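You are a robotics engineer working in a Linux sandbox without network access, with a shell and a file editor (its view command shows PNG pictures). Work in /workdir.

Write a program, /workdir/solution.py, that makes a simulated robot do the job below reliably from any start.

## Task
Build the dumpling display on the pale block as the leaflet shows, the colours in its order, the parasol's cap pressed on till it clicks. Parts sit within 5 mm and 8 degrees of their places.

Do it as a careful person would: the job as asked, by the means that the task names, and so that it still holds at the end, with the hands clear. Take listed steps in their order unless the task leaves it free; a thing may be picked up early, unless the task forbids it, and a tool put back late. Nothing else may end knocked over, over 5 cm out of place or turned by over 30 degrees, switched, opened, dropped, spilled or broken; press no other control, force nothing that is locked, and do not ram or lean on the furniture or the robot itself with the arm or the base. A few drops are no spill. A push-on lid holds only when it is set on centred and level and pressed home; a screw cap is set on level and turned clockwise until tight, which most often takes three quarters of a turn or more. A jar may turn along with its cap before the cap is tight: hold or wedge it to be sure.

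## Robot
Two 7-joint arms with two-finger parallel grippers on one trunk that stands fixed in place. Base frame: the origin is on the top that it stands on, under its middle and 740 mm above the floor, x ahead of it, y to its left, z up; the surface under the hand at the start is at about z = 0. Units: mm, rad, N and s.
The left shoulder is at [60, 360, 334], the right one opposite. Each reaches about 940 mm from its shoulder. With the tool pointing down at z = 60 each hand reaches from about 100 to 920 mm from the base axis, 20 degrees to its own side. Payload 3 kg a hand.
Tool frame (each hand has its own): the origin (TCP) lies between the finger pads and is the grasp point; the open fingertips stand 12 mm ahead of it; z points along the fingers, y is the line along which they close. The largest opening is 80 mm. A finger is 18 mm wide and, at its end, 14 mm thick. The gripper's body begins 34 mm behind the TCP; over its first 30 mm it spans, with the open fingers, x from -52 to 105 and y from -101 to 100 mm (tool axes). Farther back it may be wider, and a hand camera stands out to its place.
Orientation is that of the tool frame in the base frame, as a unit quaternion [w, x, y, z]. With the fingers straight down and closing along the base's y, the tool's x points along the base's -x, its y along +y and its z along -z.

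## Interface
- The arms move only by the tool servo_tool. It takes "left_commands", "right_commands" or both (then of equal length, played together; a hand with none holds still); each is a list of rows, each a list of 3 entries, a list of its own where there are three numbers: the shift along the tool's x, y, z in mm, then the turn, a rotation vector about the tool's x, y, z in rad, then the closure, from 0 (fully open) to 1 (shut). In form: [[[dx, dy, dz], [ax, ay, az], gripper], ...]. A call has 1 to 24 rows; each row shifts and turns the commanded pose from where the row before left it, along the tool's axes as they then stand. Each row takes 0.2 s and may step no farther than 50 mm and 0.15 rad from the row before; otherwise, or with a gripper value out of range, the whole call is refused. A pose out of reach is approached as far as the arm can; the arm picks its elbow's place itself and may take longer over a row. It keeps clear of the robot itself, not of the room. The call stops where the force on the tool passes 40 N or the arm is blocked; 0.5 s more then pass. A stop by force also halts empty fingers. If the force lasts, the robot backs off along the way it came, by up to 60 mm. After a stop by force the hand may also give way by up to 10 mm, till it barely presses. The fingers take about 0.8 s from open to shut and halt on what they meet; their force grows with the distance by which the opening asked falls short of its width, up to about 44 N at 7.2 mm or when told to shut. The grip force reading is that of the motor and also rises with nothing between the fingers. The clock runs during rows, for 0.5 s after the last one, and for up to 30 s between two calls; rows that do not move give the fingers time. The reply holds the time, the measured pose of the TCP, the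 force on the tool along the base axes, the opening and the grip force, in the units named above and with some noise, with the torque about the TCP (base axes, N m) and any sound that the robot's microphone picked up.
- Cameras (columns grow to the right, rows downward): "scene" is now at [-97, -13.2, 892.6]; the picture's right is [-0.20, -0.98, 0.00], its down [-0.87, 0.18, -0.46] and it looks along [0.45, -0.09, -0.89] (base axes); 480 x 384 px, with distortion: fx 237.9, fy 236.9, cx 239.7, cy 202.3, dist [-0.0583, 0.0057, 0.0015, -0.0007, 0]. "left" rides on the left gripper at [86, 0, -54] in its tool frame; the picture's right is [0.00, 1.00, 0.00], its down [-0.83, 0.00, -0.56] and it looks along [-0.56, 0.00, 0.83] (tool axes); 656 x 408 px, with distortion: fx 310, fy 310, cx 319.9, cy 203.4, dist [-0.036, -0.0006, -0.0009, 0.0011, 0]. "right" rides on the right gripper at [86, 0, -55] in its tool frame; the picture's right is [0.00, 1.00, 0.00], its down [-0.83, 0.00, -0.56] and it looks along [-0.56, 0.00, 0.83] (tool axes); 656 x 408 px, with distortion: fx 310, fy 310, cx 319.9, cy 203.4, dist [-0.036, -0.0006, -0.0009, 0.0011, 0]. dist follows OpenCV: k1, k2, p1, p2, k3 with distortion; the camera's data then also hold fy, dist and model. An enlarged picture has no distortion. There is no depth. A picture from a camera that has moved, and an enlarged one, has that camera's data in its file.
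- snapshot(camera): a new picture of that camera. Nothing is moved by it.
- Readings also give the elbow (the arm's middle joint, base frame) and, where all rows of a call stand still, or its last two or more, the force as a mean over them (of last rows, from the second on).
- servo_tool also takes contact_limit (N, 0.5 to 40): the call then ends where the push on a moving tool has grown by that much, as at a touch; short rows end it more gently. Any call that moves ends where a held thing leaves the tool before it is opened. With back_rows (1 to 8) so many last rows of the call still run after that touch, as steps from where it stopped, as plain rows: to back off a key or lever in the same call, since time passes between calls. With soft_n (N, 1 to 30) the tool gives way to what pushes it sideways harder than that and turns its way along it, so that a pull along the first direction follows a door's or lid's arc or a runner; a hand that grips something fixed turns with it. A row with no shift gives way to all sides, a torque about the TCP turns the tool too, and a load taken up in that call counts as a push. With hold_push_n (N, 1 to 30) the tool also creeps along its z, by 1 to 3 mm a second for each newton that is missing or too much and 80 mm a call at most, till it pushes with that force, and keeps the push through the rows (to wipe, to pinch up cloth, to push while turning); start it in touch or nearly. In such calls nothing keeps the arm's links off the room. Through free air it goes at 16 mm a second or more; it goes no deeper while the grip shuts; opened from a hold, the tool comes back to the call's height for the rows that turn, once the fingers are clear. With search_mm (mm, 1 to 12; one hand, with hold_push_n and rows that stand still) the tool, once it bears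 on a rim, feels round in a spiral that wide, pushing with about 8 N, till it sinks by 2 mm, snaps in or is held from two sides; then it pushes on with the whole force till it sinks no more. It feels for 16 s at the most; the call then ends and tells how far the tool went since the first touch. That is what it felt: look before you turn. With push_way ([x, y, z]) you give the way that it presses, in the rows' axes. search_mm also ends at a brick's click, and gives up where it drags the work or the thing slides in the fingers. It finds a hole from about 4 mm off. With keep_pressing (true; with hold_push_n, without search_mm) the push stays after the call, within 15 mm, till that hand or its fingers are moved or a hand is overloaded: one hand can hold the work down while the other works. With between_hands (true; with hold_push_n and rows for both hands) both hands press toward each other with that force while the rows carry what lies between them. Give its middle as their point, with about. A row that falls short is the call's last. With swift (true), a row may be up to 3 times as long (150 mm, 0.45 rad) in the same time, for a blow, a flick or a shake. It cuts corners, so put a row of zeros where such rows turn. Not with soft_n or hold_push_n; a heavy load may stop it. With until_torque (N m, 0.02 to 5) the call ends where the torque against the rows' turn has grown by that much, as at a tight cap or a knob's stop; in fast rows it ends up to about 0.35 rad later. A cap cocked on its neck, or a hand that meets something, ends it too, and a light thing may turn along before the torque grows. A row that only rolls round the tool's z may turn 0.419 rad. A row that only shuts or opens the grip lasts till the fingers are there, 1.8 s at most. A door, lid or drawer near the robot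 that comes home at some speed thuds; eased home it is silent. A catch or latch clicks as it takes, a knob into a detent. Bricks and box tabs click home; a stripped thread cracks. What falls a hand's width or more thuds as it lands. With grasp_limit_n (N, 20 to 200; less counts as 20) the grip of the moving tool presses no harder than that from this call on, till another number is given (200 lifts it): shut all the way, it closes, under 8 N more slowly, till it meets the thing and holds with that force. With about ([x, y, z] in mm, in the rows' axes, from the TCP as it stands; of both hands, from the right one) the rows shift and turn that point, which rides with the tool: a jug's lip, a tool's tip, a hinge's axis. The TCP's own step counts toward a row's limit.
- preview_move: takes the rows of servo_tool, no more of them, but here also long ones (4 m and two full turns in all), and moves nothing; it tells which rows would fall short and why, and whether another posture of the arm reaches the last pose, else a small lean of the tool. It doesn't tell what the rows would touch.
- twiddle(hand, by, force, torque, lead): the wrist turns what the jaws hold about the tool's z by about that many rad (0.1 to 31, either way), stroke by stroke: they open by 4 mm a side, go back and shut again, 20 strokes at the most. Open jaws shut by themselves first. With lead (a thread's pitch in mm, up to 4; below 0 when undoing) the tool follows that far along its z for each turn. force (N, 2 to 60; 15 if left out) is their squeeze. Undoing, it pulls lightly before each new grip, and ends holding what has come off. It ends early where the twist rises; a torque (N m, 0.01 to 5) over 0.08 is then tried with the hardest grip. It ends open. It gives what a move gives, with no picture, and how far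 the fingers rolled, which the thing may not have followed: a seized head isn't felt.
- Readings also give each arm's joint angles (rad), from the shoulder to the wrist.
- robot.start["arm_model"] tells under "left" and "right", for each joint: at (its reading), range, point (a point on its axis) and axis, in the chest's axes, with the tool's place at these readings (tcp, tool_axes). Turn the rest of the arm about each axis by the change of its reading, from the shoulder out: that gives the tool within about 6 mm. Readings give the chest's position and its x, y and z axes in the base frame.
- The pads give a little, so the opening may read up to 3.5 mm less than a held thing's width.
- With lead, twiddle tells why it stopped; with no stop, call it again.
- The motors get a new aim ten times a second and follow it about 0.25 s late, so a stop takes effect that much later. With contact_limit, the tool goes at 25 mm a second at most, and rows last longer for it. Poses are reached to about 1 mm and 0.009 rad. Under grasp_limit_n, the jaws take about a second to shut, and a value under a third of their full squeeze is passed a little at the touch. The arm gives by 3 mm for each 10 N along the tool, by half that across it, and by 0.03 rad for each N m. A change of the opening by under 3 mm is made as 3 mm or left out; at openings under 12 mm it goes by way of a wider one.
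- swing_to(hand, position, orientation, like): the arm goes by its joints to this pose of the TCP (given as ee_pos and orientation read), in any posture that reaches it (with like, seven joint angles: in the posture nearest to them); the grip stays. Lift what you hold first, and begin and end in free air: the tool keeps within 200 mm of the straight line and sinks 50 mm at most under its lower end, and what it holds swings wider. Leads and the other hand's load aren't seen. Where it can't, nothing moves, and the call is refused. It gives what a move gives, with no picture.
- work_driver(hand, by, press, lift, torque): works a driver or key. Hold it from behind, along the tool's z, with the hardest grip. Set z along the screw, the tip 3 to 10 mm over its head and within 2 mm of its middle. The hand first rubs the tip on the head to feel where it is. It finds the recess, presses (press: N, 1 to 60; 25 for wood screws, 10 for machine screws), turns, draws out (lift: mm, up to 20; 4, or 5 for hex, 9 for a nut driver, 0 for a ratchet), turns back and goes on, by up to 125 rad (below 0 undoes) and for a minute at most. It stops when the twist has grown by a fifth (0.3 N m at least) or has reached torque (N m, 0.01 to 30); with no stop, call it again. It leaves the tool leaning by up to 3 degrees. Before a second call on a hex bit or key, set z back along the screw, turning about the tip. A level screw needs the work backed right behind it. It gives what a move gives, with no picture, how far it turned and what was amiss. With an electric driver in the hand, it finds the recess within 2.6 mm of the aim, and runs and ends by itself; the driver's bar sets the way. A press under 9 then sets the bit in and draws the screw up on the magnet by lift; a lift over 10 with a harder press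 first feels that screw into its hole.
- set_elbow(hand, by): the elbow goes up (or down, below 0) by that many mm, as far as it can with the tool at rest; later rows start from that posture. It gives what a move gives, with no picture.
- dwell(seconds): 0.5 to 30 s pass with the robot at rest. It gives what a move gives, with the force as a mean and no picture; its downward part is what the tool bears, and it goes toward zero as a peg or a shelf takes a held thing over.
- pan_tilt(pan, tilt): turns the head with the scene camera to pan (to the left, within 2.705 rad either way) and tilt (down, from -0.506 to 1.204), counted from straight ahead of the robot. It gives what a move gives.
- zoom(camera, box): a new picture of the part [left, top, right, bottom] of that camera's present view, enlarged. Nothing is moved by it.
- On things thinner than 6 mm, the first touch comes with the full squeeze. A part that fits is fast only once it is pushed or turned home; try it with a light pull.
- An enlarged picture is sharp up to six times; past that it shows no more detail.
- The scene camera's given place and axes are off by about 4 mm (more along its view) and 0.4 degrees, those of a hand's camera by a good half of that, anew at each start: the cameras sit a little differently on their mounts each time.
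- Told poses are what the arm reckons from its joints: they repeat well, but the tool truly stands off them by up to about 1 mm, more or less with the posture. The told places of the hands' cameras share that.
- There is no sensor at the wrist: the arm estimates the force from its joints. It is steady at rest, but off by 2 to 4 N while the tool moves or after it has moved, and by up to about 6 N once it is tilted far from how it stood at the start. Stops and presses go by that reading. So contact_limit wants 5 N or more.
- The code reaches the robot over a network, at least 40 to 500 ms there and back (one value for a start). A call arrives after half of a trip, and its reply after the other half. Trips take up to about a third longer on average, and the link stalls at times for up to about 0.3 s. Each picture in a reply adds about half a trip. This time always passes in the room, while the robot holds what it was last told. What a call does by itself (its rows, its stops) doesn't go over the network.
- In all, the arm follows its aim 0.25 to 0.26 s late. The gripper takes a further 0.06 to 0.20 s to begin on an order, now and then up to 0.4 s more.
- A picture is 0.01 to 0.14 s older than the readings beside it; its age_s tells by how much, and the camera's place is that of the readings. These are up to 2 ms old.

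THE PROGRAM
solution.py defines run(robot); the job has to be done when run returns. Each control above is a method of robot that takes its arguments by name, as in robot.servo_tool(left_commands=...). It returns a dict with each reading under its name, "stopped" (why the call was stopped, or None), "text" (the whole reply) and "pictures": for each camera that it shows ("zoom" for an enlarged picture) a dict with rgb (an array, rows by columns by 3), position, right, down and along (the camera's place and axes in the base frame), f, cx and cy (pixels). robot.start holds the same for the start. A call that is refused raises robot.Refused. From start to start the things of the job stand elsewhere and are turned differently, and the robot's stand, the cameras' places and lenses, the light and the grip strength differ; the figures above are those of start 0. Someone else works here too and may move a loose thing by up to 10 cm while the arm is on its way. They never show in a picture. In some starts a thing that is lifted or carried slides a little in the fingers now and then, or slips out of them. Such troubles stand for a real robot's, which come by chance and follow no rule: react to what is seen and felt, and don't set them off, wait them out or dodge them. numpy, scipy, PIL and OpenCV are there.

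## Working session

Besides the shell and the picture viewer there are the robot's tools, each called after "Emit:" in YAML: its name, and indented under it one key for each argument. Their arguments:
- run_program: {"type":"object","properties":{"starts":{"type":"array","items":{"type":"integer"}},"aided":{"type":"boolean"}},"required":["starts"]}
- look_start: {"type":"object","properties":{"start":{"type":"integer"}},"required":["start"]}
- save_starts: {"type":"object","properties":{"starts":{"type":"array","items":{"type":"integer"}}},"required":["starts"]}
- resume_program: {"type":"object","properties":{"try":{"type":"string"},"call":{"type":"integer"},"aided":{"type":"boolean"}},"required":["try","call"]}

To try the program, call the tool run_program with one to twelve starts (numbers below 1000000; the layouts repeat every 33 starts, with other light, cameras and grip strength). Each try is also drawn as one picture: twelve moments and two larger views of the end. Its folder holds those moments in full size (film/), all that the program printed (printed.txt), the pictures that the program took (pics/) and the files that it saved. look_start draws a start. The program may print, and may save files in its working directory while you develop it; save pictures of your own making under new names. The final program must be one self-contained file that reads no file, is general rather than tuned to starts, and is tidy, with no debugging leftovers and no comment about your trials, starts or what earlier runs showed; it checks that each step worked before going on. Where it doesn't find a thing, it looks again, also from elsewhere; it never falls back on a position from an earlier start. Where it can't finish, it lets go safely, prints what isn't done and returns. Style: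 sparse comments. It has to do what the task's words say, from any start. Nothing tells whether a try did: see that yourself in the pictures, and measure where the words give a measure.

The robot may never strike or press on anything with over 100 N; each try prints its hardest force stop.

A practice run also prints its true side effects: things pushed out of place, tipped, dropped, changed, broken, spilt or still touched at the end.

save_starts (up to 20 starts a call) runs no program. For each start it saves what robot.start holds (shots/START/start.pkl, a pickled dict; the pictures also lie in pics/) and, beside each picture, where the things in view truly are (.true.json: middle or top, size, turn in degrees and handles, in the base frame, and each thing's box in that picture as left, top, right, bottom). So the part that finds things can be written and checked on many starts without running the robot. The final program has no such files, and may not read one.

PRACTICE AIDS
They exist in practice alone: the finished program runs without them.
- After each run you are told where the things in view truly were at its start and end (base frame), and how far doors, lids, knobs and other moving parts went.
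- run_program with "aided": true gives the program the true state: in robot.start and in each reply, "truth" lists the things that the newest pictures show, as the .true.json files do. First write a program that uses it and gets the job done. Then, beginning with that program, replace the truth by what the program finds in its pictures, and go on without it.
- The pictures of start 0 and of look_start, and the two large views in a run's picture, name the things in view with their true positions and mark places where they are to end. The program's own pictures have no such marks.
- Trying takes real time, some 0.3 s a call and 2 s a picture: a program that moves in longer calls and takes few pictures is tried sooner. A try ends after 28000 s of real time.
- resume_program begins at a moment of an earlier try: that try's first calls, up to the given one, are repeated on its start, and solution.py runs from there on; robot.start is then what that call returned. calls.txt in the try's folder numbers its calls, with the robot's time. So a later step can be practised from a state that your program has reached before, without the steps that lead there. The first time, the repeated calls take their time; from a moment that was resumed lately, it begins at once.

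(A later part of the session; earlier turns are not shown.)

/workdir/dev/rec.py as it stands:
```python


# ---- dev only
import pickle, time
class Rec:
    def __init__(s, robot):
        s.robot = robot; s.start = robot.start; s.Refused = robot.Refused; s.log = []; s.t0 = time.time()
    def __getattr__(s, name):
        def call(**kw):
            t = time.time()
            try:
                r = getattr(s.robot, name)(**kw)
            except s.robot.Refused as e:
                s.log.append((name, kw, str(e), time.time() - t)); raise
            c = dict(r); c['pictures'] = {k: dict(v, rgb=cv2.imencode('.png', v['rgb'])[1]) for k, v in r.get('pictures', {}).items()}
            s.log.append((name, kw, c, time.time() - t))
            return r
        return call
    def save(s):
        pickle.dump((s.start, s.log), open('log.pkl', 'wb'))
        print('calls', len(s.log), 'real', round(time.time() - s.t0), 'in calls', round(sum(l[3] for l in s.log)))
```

View /tmp/o.png

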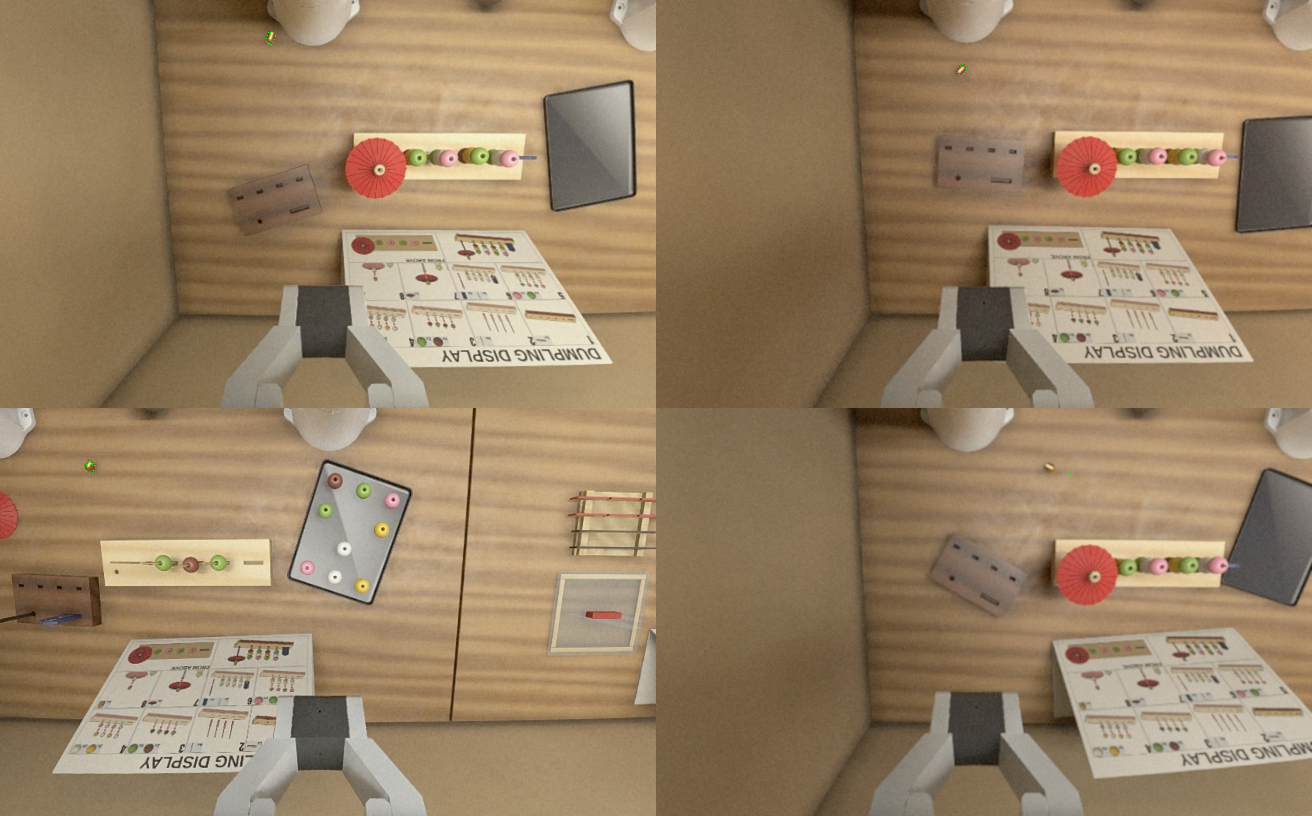

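```bash
cd /workdir && wc -l dev/src/* && cat dev/build.sh && cat dev/src/a_geom.py dev/src/b_parts.py
```

```text
  129 dev/src/a_geom.py
  142 dev/src/b_parts.py
  164 dev/src/c_arm.py
  118 dev/src/d_plan.py
  220 dev/src/e_vision.py
  140 dev/src/f_find.py
  615 dev/src/g_job.py
 1528 total
#!/bin/bash
# build.sh [final | FOLDER CALL]
cd /workdir
if [ "$1" = final ]; then python3 -c "
import glob
open('solution.py','w').write('\n\n'.join(open(f).read().strip('\n')+'\n' for f in sorted(glob.glob('dev/src/[a-z]_*.py'))))"; exit; fi
cat dev/src/[a-z]_*.py dev/rec.py dev/tail.py > solution.py
if [ "$1" = survey ]; then sed -i "s/^SURVEY = False/SURVEY = True/" solution.py; elif [ -n "$1" ]; then sed -i "s/^RESUME = None/RESUME = ('$1', $2)/" solution.py; fi
python3 -m py_compile solution.py
"""Builds the dumpling display: sticks, dumplings, sign, pole, canopy and cap.

Lengths are in mm. Poses are 4 x 4 matrices in the base frame unless named otherwise.
"""
import contextlib
import itertools

import cv2
import numpy as np
from numpy.linalg import inv, norm
from scipy.sparse.csgraph import dijkstra
from scipy.spatial import ConvexHull
from scipy.spatial.distance import cdist
from scipy.spatial.transform import Rotation

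X, Y, Z = np.eye(3)
HERE = np.eye(4)


class Trouble(Exception):
    """A step did not work."""


class Awkward(Trouble):
    """A step has to be planned anew, though all is where it is thought to be."""


class Hopeless(Exception):
    """The job cannot go on."""


# ---------------------------------------------------------------- geometry

def unit(v):
    return v / np.maximum(norm(v, axis=-1, keepdims=True), 1e-9)


def pose(position=(0, 0, 0), rotvec=(0, 0, 0)):
    position, rotvec = np.broadcast_arrays(np.array(position, float), np.array(rotvec, float))
    T = np.zeros(position.shape[:-1] + (4, 4))
    T[..., :3, :3] = Rotation.from_rotvec(rotvec.copy()).as_matrix()
    T[..., :3, 3] = position
    T[..., 3, 3] = 1
    return T


def shift(x=0, y=0, z=0):
    return pose((x, y, z))


def spin(axis, degrees):
    return pose(rotvec=axis * np.radians(degrees))


def turns(step):
    return np.array([spin(Z, yaw) for yaw in range(0, 360, step)])


def spot(T):
    return T[..., :3, 3]


def rotvec_of(T):
    return Rotation.from_matrix(T[..., :3, :3]).as_rotvec()


def angle(a, b):
    return np.degrees(np.arccos(np.clip((unit(a) * unit(b)).sum(-1), -1, 1)))


def apply(T, points):
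    origin = T[..., None, :3, 3] if T.ndim > 2 else spot(T)
    return np.asarray(points, float) @ np.swapaxes(T[..., :3, :3], -1, -2) + origin


def near(A, B, distance, degrees):
    return norm(spot(A) - spot(B)) < distance and norm(rotvec_of(inv(A) @ B)) < np.radians(degrees)


def blend(A, B, share):
    step = inv(A) @ B
    return A @ pose(np.multiply.outer(share, spot(step)), np.multiply.outer(share, rotvec_of(step)))


def tool_pose(position, yaw=0, lean=0):
    """Fingers down, camera toward the robot; a lean above 0 lowers the camera."""
    return pose(position) @ spin(Z, yaw) @ spin(Y, 180 - lean)


def box(T, width, depth, low, high):
    return T @ shift(z=(low + high) / 2), np.array([width, depth, high - low]) / 2


def drum(T, radius, low, high):
    return T @ shift(z=(low + high) / 2), np.array([radius, (high - low) / 2])


def balls(low, high, radius):
    """Balls (x, y, z, radius) that fill a box."""
    axes = [np.linspace(a + radius, b - radius, int(np.ceil((b - a - 2 * radius) / (1.5 * radius))) + 1)
            for a, b in zip(low, high)]
    return np.array([[*centre, radius] for centre in itertools.product(*axes)])


def carry(T, spheres):
    centres = apply(T, spheres[:, :3])
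    return np.concatenate([centres, np.broadcast_to(spheres[:, 3:], centres.shape[:-1] + (1,))], -1)


ROOMY = 30.0


def clearance(spheres, solids):
    """The least gap, up to ROOMY, between each set of spheres and the boxes and drums."""
    flat = spheres.reshape(-1, 4)
    centres, radii = flat[:, :3].T.copy(), flat[:, 3].copy()
    least = np.full(len(flat), ROOMY)
    for T, half in solids:
        top = T[2, 3] + (np.abs(T[2, :3]) @ half[[0, -2, -1]])
        near = np.flatnonzero(centres[2] - radii < top + ROOMY)
        d = np.abs(T[:3, :3].T @ (centres[:, near] - T[:3, 3:]))
        if len(half) == 2:
            d = np.stack([np.hypot(d[0], d[1]), d[2]])
        d -= half[:, None]
        gap = np.sqrt((np.maximum(d, 0) ** 2).sum(0)) + np.minimum(d.max(0), 0) - radii[near]
        least[near] = np.minimum(least[near], gap)
    return least.reshape(spheres.shape[:-1]).min(-1)


# ---------------------------------------------------------------- the kit

def ring(radius, z, count=32):
    turn = np.linspace(0, 2 * np.pi, count, endpoint=False)
    return np.stack([radius * np.cos(turn), radius * np.sin(turn), np.full(count, z)], 1)


def rectangle(width, depth, z, x=0):
    return np.array([[-1, -1, 0], [1, -1, 0], [1, 1, 0], [-1, 1, 0]]) * [width / 2, depth / 2, 0] + [x, 0, z]


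class Figure:
    """What there is to see of a thing: convex hulls, and flat marks with the way that they face."""

    def __init__(self, hulls, marks):
        self.hulls, self.marks = hulls, marks
        self.planes = [np.unique(ConvexHull(hull).equations.round(5), axis=0) for hull in hulls]

    def hides(self, points, eye):
        hidden = np.zeros(len(points), bool)
        for planes in self.planes:
            out = points @ planes[:, :3].T + planes[:, 3] + .4
            rise = (eye - points) @ planes[:, :3].T + 1e-9
            hidden |= np.where(rise < 0, -out / rise, 0).max(1) < np.where(rise > 0, -out / rise, 1).min(1)
        return hidden


def group(*members):
    """Shapes at poses, seen as one figure."""
    return Figure([apply(T, hull) for shape, T in members for hull in shape.hulls],
                  [(apply(T, mark), T[:3, :3] @ facing) for shape, T in members for mark, facing in shape.marks])


class Shape(Figure):
    """Convex pieces along z, each a list of (half width, z) and a thickness, or None if round."""

    def __init__(self, *pieces, marks=(), silhouette=True, solids=None):
        self.pieces = pieces
        self.length = max(profile[-1][1] for profile, _ in pieces)
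        self.corners = [np.vstack([ring(r, z) if depth is None else rectangle(2 * r, depth, z) for r, z in profile])
                        for profile, depth in pieces]
        super().__init__(self.corners if silhouette else [], marks)
        self.solids = solids or [drum(HERE, r, low, high) if depth is None else box(HERE, 2 * r, depth, low, high)
                                 for r, depth, low, high in self.layers()]
        points = np.vstack([ring(r, low, int(r / 3) + 3) if depth is None else rectangle(2 * r, depth, low)
                            for r, depth, low, _ in self.layers(20)])
        self.spheres = np.c_[points, np.ones(len(points))]

    def layers(self, height=np.inf):
        for profile, depth in self.pieces:
            r, z = np.transpose(profile)
            cuts = np.linspace(z[0], z[-1], int(max(abs(r[-1] - r[0]) / 11, (z[-1] - z[0]) / height)) + 2)
            for low, high in zip(cuts, cuts[1:]):
                yield np.interp(np.linspace(low, high, 9), z, r).max(), depth, low, high


DECK = 32
STICK_SLOTS = [shift(x, 0, 10) for x in (-88, -33, 22, 77)]
SIGN_SLOT = shift(-144.4, 0, 18)
POLE_HOLE = shift(151, 18, 10)
RACK_STICKS = [shift(x, -30, 10) @ spin(X, 1.4) for x in (-65, -20, 25, 70)]
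RACK_SIGN = shift(-45, 32.6, 18)
RACK_POLE = shift(47, 32.6, 10)
SHOULDER, COLLAR, HUB_FOOT, CAP_SEAT, TRAY_FLOOR = 57.5, 152, 16, 174.5, 4
ROWS = [("green", "brown", "green", "brown"), ("white", "yellow", "white", "yellow"), ("pink", "green", "pink", "green")]

STICK = Shape(([(5.5, 0), (5.5, 58)], 4), ([(2, 58), (2, 143), (.8, 150)], None), marks=[(rectangle(11, 4, 58), Z)])
DUMPLING = Shape(([(15.9 * np.cos(t), 13.5 + 15.9 * np.sin(t)) for t in np.linspace(-1.014, 1.014, 11)], None),
                 marks=[(ring(4.4, 27), Z), (ring(4.4, 0), -Z)])
SIGN = Shape(([(20, 0), (20, 78), (.2, 90)], 6))
POLE = Shape(([(3.9, 0), (3.9, 148)], None), ([(7.5, 148), (7.5, COLLAR)], None),
             ([(2.95, COLLAR), (2.95, 182.5), (1.6, 184)], None))
CANOPY = Shape(([(52, 0), (52.8, 1), (8, 20)], None), ([(8.3, 19), (8.3, 37), (7.3, 38)], None),
               marks=[(ring(3.5, 38), Z)])
CAP = Shape(([(8, 0), (8, 15), (4, 20)], None), marks=[(ring(4, 20), Z), (ring(4.4, 0), -Z)])
BLOCK = Shape(([(180, 0), (180, DECK)], 96), silhouette=False, marks=[(mark, Z) for mark in [
    rectangle(360, 96, DECK), rectangle(40.6, 6.6, DECK - 1.6, SIGN_SLOT[0, 3]), ring(4.3, DECK - 11.6) + spot(POLE_HOLE),
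    *[rectangle(11.6, 4.6, DECK - 1.6, slot[0, 3]) for slot in STICK_SLOTS]]])
RACK = Shape(([(90, 0), (90, DECK)], 110), silhouette=False, marks=[(mark, Z) for mark in [
    rectangle(180, 110, DECK), *[rectangle(14.8, 7.8, DECK) + spot(slot) * [1, 1, 0] for slot in RACK_STICKS]]])
TRAY = Shape(([(99, 0), (99, 12)], 262), marks=[(rectangle(198, 262, 10), Z)], silhouette=False, solids=[
    box(HERE, 198, 262, 0, TRAY_FLOOR), *[box(shift(x), 9, 262, 0, 12) for x in (-94.5, 94.5)],
    *[box(shift(0, y), 198, 9, 0, 12) for y in (-126.5, 126.5)]])
PAGE = np.array([[-96.5, -210, 0], [-96.5, 210, 0], [45, 210, 265], [45, -210, 265]])
LEAFLET = Shape(([(97, 0), (97, 1)], 420), marks=[(PAGE, unit(Z - 2 * X))], silhouette=False, solids=[
    box(shift(-96.5) @ spin(Y, 28.1), 6, 424, 0, 303), box(shift(96) @ spin(Y, -11), 6, 424, 0, 272)])
FIXTURES = {"block": BLOCK, "leaflet": LEAFLET, "tray": TRAY, "rack": RACK}


class Grasp:
    """A tool pose in a part's frame, the width between the pads, and how much it is to be avoided."""

    def __init__(self, tool, width, bias):
        self.tool, self.width, self.bias = tool, width, bias
        self.opening = width + (20 if width < 20 else 12)


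class Kind:
    """A sort of part: its tint against the table's, its grasps, the turns that leave it as it is, its ways to rest."""

    def __init__(self, name, shape, tint, grasps, turn, rests):
        self.name, self.shape, self.tint, self.grasps, self.rests = name, shape, tint, grasps, rests
        self.turns = turns(turn)


def lying(shape, height, step):
    return [shift(z=height) @ spin(Z, yaw) @ spin(X, 90) @ shift(z=-shape.length / 2) for yaw in range(0, 360, step)]


def reach(lean):
    """How far the fingertips' lowest corner lies below the TCP."""
    return 12 * np.cos(np.radians(lean)) + 9 * abs(np.sin(np.radians(lean)))


def blindness(lean):
    """Leant this far, the fingers hide a thin part's foot from the hand camera."""
    return 14 * (lean < -30)


LEANS = [0, *[side * lean for lean in (15, 30, 45, 60, 75, 90) for side in (1, -1)]]
STICKS = Kind("stick", STICK, (-.02, -.08, .05), [
    Grasp(tool_pose((0, 0, 128), yaw, lean), 4, abs(lean) / 12 + blindness(lean) + .3 * (yaw != 90))
    for yaw in range(0, 180, 15) for lean in LEANS], 180, lying(STICK, 2, 6))
SIGNS = Kind("sign", SIGN, (-.38, .75, -.9), [
    Grasp(tool_pose((x, 0, 74), yaw, lean), 6, abs(lean) / 25 + blindness(lean) / 2 + abs(x) / 20)
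    for yaw in (0, 180) for lean in LEANS for x in (-8, 0, 8)] + [
    Grasp(tool_pose((0, 0, 70), yaw, lean), 40, abs(lean) / 25) for yaw in (90, 270) for lean in LEANS],
    360, lying(SIGN, 3, 10))
POLES = Kind("pole", POLE, (-.05, .15, -1.3), [
    Grasp(tool_pose((0, 0, 168), 0, lean), 6, abs(lean) / 12 + blindness(lean)) for lean in LEANS], 15, lying(POLE, 6, 6))
CANOPIES = Kind("canopy", CANOPY, (.95, .16, -.8), [
    Grasp(tool_pose((0, 0, 21.5 + reach(lean)), 0, lean), 16.6, abs(lean) / 12) for lean in LEANS[:7]], 15, [HERE])
CAPS = Kind("cap", CAP, (.13, -.65, -.45), [
    Grasp(tool_pose((np.sign(lean) * (6 - reach(90 - abs(lean))), 0, 14), 0, lean), 16, abs(lean) / 90) for lean in LEANS] + [
    Grasp(tool_pose((-7, 0, 10), 0, 90) @ spin(Z, roll), 20, 3) for roll in (90, -90)], 15, [HERE, *lying(CAP, 8, 30)])
DUMPLINGS = {colour: Kind(colour + " dumpling", DUMPLING, tint, [
    Grasp(tool_pose((0, 0, 13.5), 0, lean) @ shift(z=-back), 31, abs(lean) / 12 + back / 8)
    for lean in LEANS for back in (4, 7.5)], 15, [HERE, *lying(DUMPLING, 15.9, 30)[:6]])
    for colour, tint in [("green", (-.44, -.35, .28)), ("brown", (.24, .13, -.45)), ("white", (-.23, .3, .57)),
                         ("yellow", (-.08, -.65, .38)), ("pink", (.15, .43, .15))]}
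```

```bash
cd /workdir && cat dev/src/c_arm.py dev/src/d_plan.py
```

```text
# ---------------------------------------------------------------- arms

HAND = np.vstack([
    balls((-21, -101, -52), (21, 101, -34), 9), balls((-24, -103, -100), (24, 103, -50), 24),
    balls((-52, -18, -88), (-32, 18, -50), 10), balls((-28, -103, -152), (28, 103, -96), 28),
    [[88, 0, -56, 21], [64, 0, -70, 11], [48, 0, -77, 11], [32, 0, -85, 11]],
    [[0, 0, -122, 46], [0, 0, -160, 46]]])
FINGER = np.array([[-2.5, 7, 5, 7], [2.5, 7, 5, 7], [-2.5, 8, -4, 7.5], [2.5, 8, -4, 7.5],
                   [0, 13, -15, 9.5], [0, 17, -27, 10.5], [-7, 7, 10, 2.8], [7, 7, 10, 2.8]])


def hand_spheres(opening):
    finger = FINGER + [0, opening / 2, 0, 0]
    return np.vstack([HAND, finger, finger * [1, -1, 1, 1]])


class Arm:
    """One arm: its model, its readings and its moves."""

    def __init__(self, robot, side):
        self.robot, self.side = robot, side
        model = robot.start["arm_model"][side]
        chest = pose(robot.start["chest position"])
        chest[:3, :3] = np.transpose(robot.start["chest axes"])
        self.home = np.array(model["at"])
        self.low, self.high = np.transpose(model["range"])
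        self.low[5] = 0  # bent back, the hand comes too near the forearm
        self.points = apply(chest, model["point"])
        self.axes = unit(np.array(model["axis"]) @ chest[:3, :3].T)
        self.skews = np.cross(np.eye(3), self.axes[:, None])
        self.tool = chest @ pose(model["tcp"], Rotation.from_matrix(np.transpose(model["tool_axes"])).as_rotvec())
        self.shoulder = self.points[1]
        self.bodies = self.link_spheres()
        self.mount = np.zeros(6)
        self.closure = 0.0
        self.held = self.grasp = self.in_hand = self.parked = self.table_tint = None
        self.heard_click = False
        self.read(robot.start)

    def link_spheres(self):
        p, a = self.points, self.axes
        forearm = a[4] * ((p[4] - p[3]) @ a[4])
        across = [-1, 0, 1]
        spheres = {
            0: [[*(p[1] - Z * down), 60] for down in (60, 110, 160)] + [[*(p[1] + a[1] * 68 * s), 60] for s in across],
            2: [[*(p[1] + (p[2] - p[1]) * s), 62] for s in (.3, .5, .7, .85)]
            + [[*(p[3] + a[3] * 55 * s), 60] for s in across],
            4: [[*(p[4] - forearm * s), 60] for s in (.85, .7, .55, .4)]
            + [[*(p[4] - forearm * s + a[5] * 70 * t), 56] for s in (0, .2) for t in across],
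            5: [[*(p[6] + unit(p[6] - spot(self.tool)) * up), 48] for up in (75, 105, 140)]}
        return {link: np.array(rows) for link, rows in spheres.items()}

    def links(self, q):
        turn = (q - self.home)[..., None, None]
        R = np.eye(3) + np.sin(turn) * self.skews + (1 - np.cos(turn)) * (self.skews @ self.skews)
        T = np.zeros(q.shape + (4, 4))
        T[..., :3, :3] = R
        T[..., :3, 3] = self.points - (R @ self.points[..., None])[..., 0]
        T[..., 3, 3] = 1
        for j in range(1, 7):
            T[..., j, :, :] = T[..., j - 1, :, :] @ T[..., j, :, :]
        return T

    def tcp(self, q):
        return self.links(q)[..., 6, :, :] @ self.tool

    def spheres(self, q, links=(0, 2, 4, 5)):
        T = self.links(q)
        return np.concatenate([carry(T[..., j, :, :], self.bodies[j]) for j in links], -2)

    def solve(self, goals, q, steps):
        """Least joint motion from the postures q to the goals; also tells which got there."""
        for _ in range(steps):
            T = self.links(q)
            tool = T[:, 6] @ self.tool
            axes = (T[..., :3, :3] @ self.axes[..., None])[..., 0]
            points = (T[..., :3, :3] @ self.points[..., None])[..., 0] + spot(T)
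            J = np.concatenate([np.cross(axes, spot(tool)[:, None] - points) / 300, axes], -1)
            error = np.hstack([(spot(goals) - spot(tool)) / 300, rotvec_of(goals @ inv(tool))])
            step = (J @ np.linalg.solve(J.transpose(0, 2, 1) @ J + 1e-3 * np.eye(6), error[..., None]))[..., 0]
            q = np.clip(q + step / np.maximum(1, 2 * np.abs(step).max(1, keepdims=True)), self.low, self.high)
        return q, norm(error, axis=1) < 3e-3

    def slack(self, q):
        return np.minimum(q - self.low, self.high - q).min(-1)

    def seeds(self, goals):
        """Postures to solve from: elbow up or swung to a side, wrist turned various ways."""
        wrist = spot(goals) - 200 * goals[:, :3, 2] - self.shoulder
        bearing = np.arctan2(wrist[:, 1], wrist[:, 0]) * np.sign(self.axes[0, 2])
        styles = [[0, 0, 0, 2.2, 0, 1, roll] for roll in (-2.4, -.8, .8)]
        styles += [[s * .6, .3, -s * .6, 2.2, s * t, 1.2, roll] for s in (-1, 1) for t in (-1, 1) for roll in (-2, .4)]
        return np.array(styles) + bearing[:, None, None] * np.eye(7)[0]

    def read(self, reply):
        w, x, y, z = reply[self.side + "_orientation"]
        self.pose = pose(reply[self.side + "_ee_pos"], Rotation.from_quat([x, y, z, w]).as_rotvec())
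        self.q = np.array(reply[self.side + "_joint angles"])
        self.width = reply[self.side + "_gripper_width"]
        self.heard_click |= any(sound in str(reply.get("heard")) for sound in ("snap", "click"))
        return reply

    def servo(self, rows, **options):
        rows = [[list(map(float, step)), list(map(float, turn)), closure] for step, turn, closure in rows]
        return self.read(self.robot.servo_tool(**{self.side + "_commands": rows}, **options))

    def slide(self, *goals, step=45, **options):
        """Goes straight through the goals; tells whether it was stopped on the way."""
        path = [self.pose]
        for goal in goals:
            way = inv(path[-1]) @ goal
            count = int(max(norm(spot(way)) / step, norm(rotvec_of(way)) / .13)) + 1
            path += list(blend(path[-1], goal, np.arange(1, count + 1) / count))
        steps = inv(path[:-1]) @ np.array(path[1:])
        rows = list(zip(spot(steps), rotvec_of(steps), itertools.repeat(self.closure)))
        return any(self.servo(rows[i:i + 24], **options)["stopped"] for i in range(0, len(rows), 24))

    def settle(self, goal, point, within):
        """Brings a point of the tool frame over where the goal has it, always from one side, as the joints stick."""
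        aim = goal
        for _ in range(4):
            aside = unit(np.cross(Z, spot(goal) - self.shoulder)) * 3 + Z * 6
            self.slide(pose(aside) @ aim, aim, step=20)
            miss = (apply(goal, point) - apply(self.pose, point)) * [1, 1, 0]
            if norm(miss) < within:
                break
            aim = pose(miss) @ self.pose

    def open(self, *widths):
        closures = np.clip(1 - np.array(widths) / 80, 0, 1).tolist()
        if closures != [self.closure]:
            self.closure = closures[-1]
            self.servo([(np.zeros(3), np.zeros(3), closure) for closure in closures])

    def let_go(self):
        """Opens by a little at first, so that what is left standing can't be flicked over."""
        self.open(*[self.grasp.width + 3.8] * 3, self.grasp.opening)
        self.held = None

    def hand(self, opening=None):
        """Spheres, in the tool frame, for the hand and what it holds."""
        load = carry(self.in_hand, self.held.shape.spheres) if self.held else np.zeros((0, 4))
        return np.vstack([hand_spheres(self.width if opening is None else opening), load])

    def outline(self, q):
        return np.vstack([self.spheres(q), carry(self.tcp(q), hand_spheres(60))])

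    def swing_call(self, q, goal):
        x, y, z, w = Rotation.from_matrix(goal[:3, :3]).as_quat().tolist()
        return self.read(self.robot.swing_to(hand=self.side, position=spot(goal).tolist(),
                                             orientation=[w, x, y, z], like=q.tolist()))

    def swing(self, q, goal=None):
        """Goes by the joints to the posture q, in two halves if need be; tells whether the robot allowed it."""
        goal, origin = self.tcp(q) if goal is None else goal, (self.q, self.pose)
        try:
            stopped = self.swing_call(q, goal)["stopped"]
        except self.robot.Refused:
            return np.abs(q - self.q).max() > 1.2 and self.swing((self.q + q) / 2) and self.swing(q, goal)
        if stopped:
            with contextlib.suppress(self.robot.Refused):
                self.swing_call(*origin)
            raise Trouble(f"the {self.side} arm was stopped on its way")
        return True
# ---------------------------------------------------------------- planning

def crowding(gap):
    return 12 * (1 - np.clip(gap, 0, ROOMY) / ROOMY) ** 6 + np.where(gap > 0, 0, np.inf)


def robot_clearance(arm, q, hand, solids, other):
    """Gaps at the postures q: of the arm to the room, and of arm and hand to the robot."""
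    links = arm.spheres(q, (2, 4, 5))
    outer = np.concatenate([arm.spheres(q, (4, 5)), carry(arm.tcp(q), hand)], 1)
    own = arm.spheres(q, (0,))
    to_own = norm(outer[:, :, None, :3] - own[:, None, :, :3], axis=-1) - outer[:, :, None, 3] - own[:, None, :, 3]
    moving = np.concatenate([links, outer], 1)
    to_other = cdist(moving[..., :3].reshape(-1, 3), other[:, :3]) - other[:, 3]
    to_other = to_other.min(1).reshape(moving.shape[:2]) - moving[..., 3]
    return clearance(links, solids), np.minimum(to_own.min((1, 2)) - 10, to_other.min(1) - 18)


def tightness(routes, opening, solids, beside_fingers):
    """How crowded the hand is along each route of tool poses."""
    body, fingers = np.split(hand_spheres(opening), [len(HAND)])
    return (crowding(clearance(carry(routes, body), solids).min(1))
            + crowding(2.5 * clearance(carry(routes, fingers), beside_fingers).min(1)) / 2)


def rate(arm, routes, rough, solids, other):
    """Cost of each straight route of the tool, and the posture for its outer end.

    A route lists tool poses from the work outward. Only those with a low rough cost are solved for.
    """
    cost = np.full(len(routes), np.inf)
    postures = np.zeros((len(routes), 7))
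    order = [i for i in np.argsort(rough) if np.isfinite(rough[i])]
    for batch in (order[i:i + 60] for i in range(0, len(order), 60)):
        if rough[batch[0]] > cost.min() + 2:
            break
        seeds = arm.seeds(routes[batch, 0])
        owner = np.repeat(batch, seeds.shape[1])
        q = seeds.reshape(-1, 7)
        worst = np.zeros(len(q))
        for k in range(routes.shape[1]):
            before = q
            q, reached = arm.solve(routes[owner, k], q, 6 if k else 16)
            keep = reached & (arm.slack(q) > .09) & (q[:, 3] > .8) & ((k == 0) | (norm(q - before, axis=1) < .7))
            q, owner, worst = q[keep], owner[keep], worst[keep]
            if not len(q):
                break
            strain = 4 * np.maximum(0, 1 - arm.slack(q) / .3) ** 2 + 3 * np.maximum(0, 1.3 - q[:, 3])
            to_room, to_robot = robot_clearance(arm, q, HAND, solids, other)
            strain += 8 * np.maximum(0, 1 - to_robot / 42) + crowding(to_robot)
            worst = np.maximum(worst, crowding(to_room) + strain)
        total = rough[owner] + worst + .3 * np.abs(q - arm.q).max(1) + .5 * np.abs(q[:, 2]) + .2 * np.abs(q[:, 4])
        for i in np.argsort(-total):
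            cost[owner[i]], postures[owner[i]] = total[i], q[i]
    return cost, postures


def least_gap(arm, q, hand, solids, other):
    return np.min([clearance(carry(arm.tcp(q), hand), solids), *robot_clearance(arm, q, hand, solids, other)], 0)


def swing_is_clear(arm, a, b, hand, solids, other):
    """Whether all keeps 20 mm away on the way from the posture a to b, less only near a tight end."""
    q = np.linspace(a, b, int(np.abs(b - a).sum() * 25) + 3)
    path, gap = spot(arm.tcp(q)), least_gap(arm, q, hand, solids, other)
    run = np.r_[0, np.cumsum(norm(np.diff(path, axis=0), axis=1))]
    first, last = min(gap[0], .8 * gap[0]), .8 * max(gap[-1], 2)
    need = np.minimum(20, np.minimum(first + .08 * run, last + .08 * (run[-1] - run)) - 1)
    bulge = norm(path - np.linspace(path[0], path[-1], len(q)), axis=1).max()
    return (gap >= need).all() and bulge < 170 and path[:, 2].min() > min(path[0, 2], path[-1, 2]) - 40


def stops_between(arm, ends):
    """Postures to stop at between two others: over each of them, half way and higher, and scattered around."""
    rng = np.random.default_rng(0)
    tools, level = arm.tcp(ends), [1, 1, 0]
    tries = []
    for q, T in zip(ends, tools):
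        inward = unit(340 * X - spot(T) * level)
        tries += [(pose(up * (Z + inward * share)) @ T, q) for up in (50, 110, 190, 280) for share in (0, .5)]
        tries += [(pose(up * (Z + rng.normal(size=3) * level / 3)) @ T @ pose(rotvec=rng.normal(size=3) * up / 900),
                   q + rng.normal(size=7) * up / 900) for up in np.linspace(25, 260, 24)]
    for share, height, reach in itertools.product((.25, .5, .75), (320, 450, 580), (270, 360, 450)):
        q = ends[0] + share * (ends[1] - ends[0])
        T = arm.tcp(q)
        T[:3, 3] = arm.shoulder * level + unit((spot(T) - arm.shoulder) * level) * reach + Z * height
        tries.append((T, q))
    q, reached = arm.solve(*map(np.array, zip(*tries)), 12)
    return q[reached & (arm.slack(q) > .06)]


def find_way(arm, goal, hand, solids, other):
    """Postures to swing through, so as to reach the posture goal without touching anything; none if it can't be."""
    ends = np.array([arm.q, goal])
    if swing_is_clear(arm, *ends, hand, solids, other):
        return [goal]
    stops = stops_between(arm, ends)
    need = np.clip(least_gap(arm, ends, hand, solids, other).min() - 6, 9, 22)
    nodes = np.vstack([ends, stops[least_gap(arm, stops, hand, solids, other) > need]])
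    places = spot(arm.tcp(nodes))
    length = cdist(nodes, nodes, "chebyshev") + cdist(places, places) / 1000 + .4
    clear = set()
    while True:
        _, previous = dijkstra(np.where(np.isfinite(length), length, 0), indices=0, return_predecessors=True)
        if previous[1] < 0:
            return []
        way = [1]
        while way[0]:
            way.insert(0, previous[way[0]])
        for leg in zip(way, way[1:]):
            if leg not in clear and not swing_is_clear(arm, *nodes[list(leg)], hand, solids, other):
                length[leg] = np.inf
                break
            clear.add(leg)
        else:
            return list(nodes[way[1:]])
```

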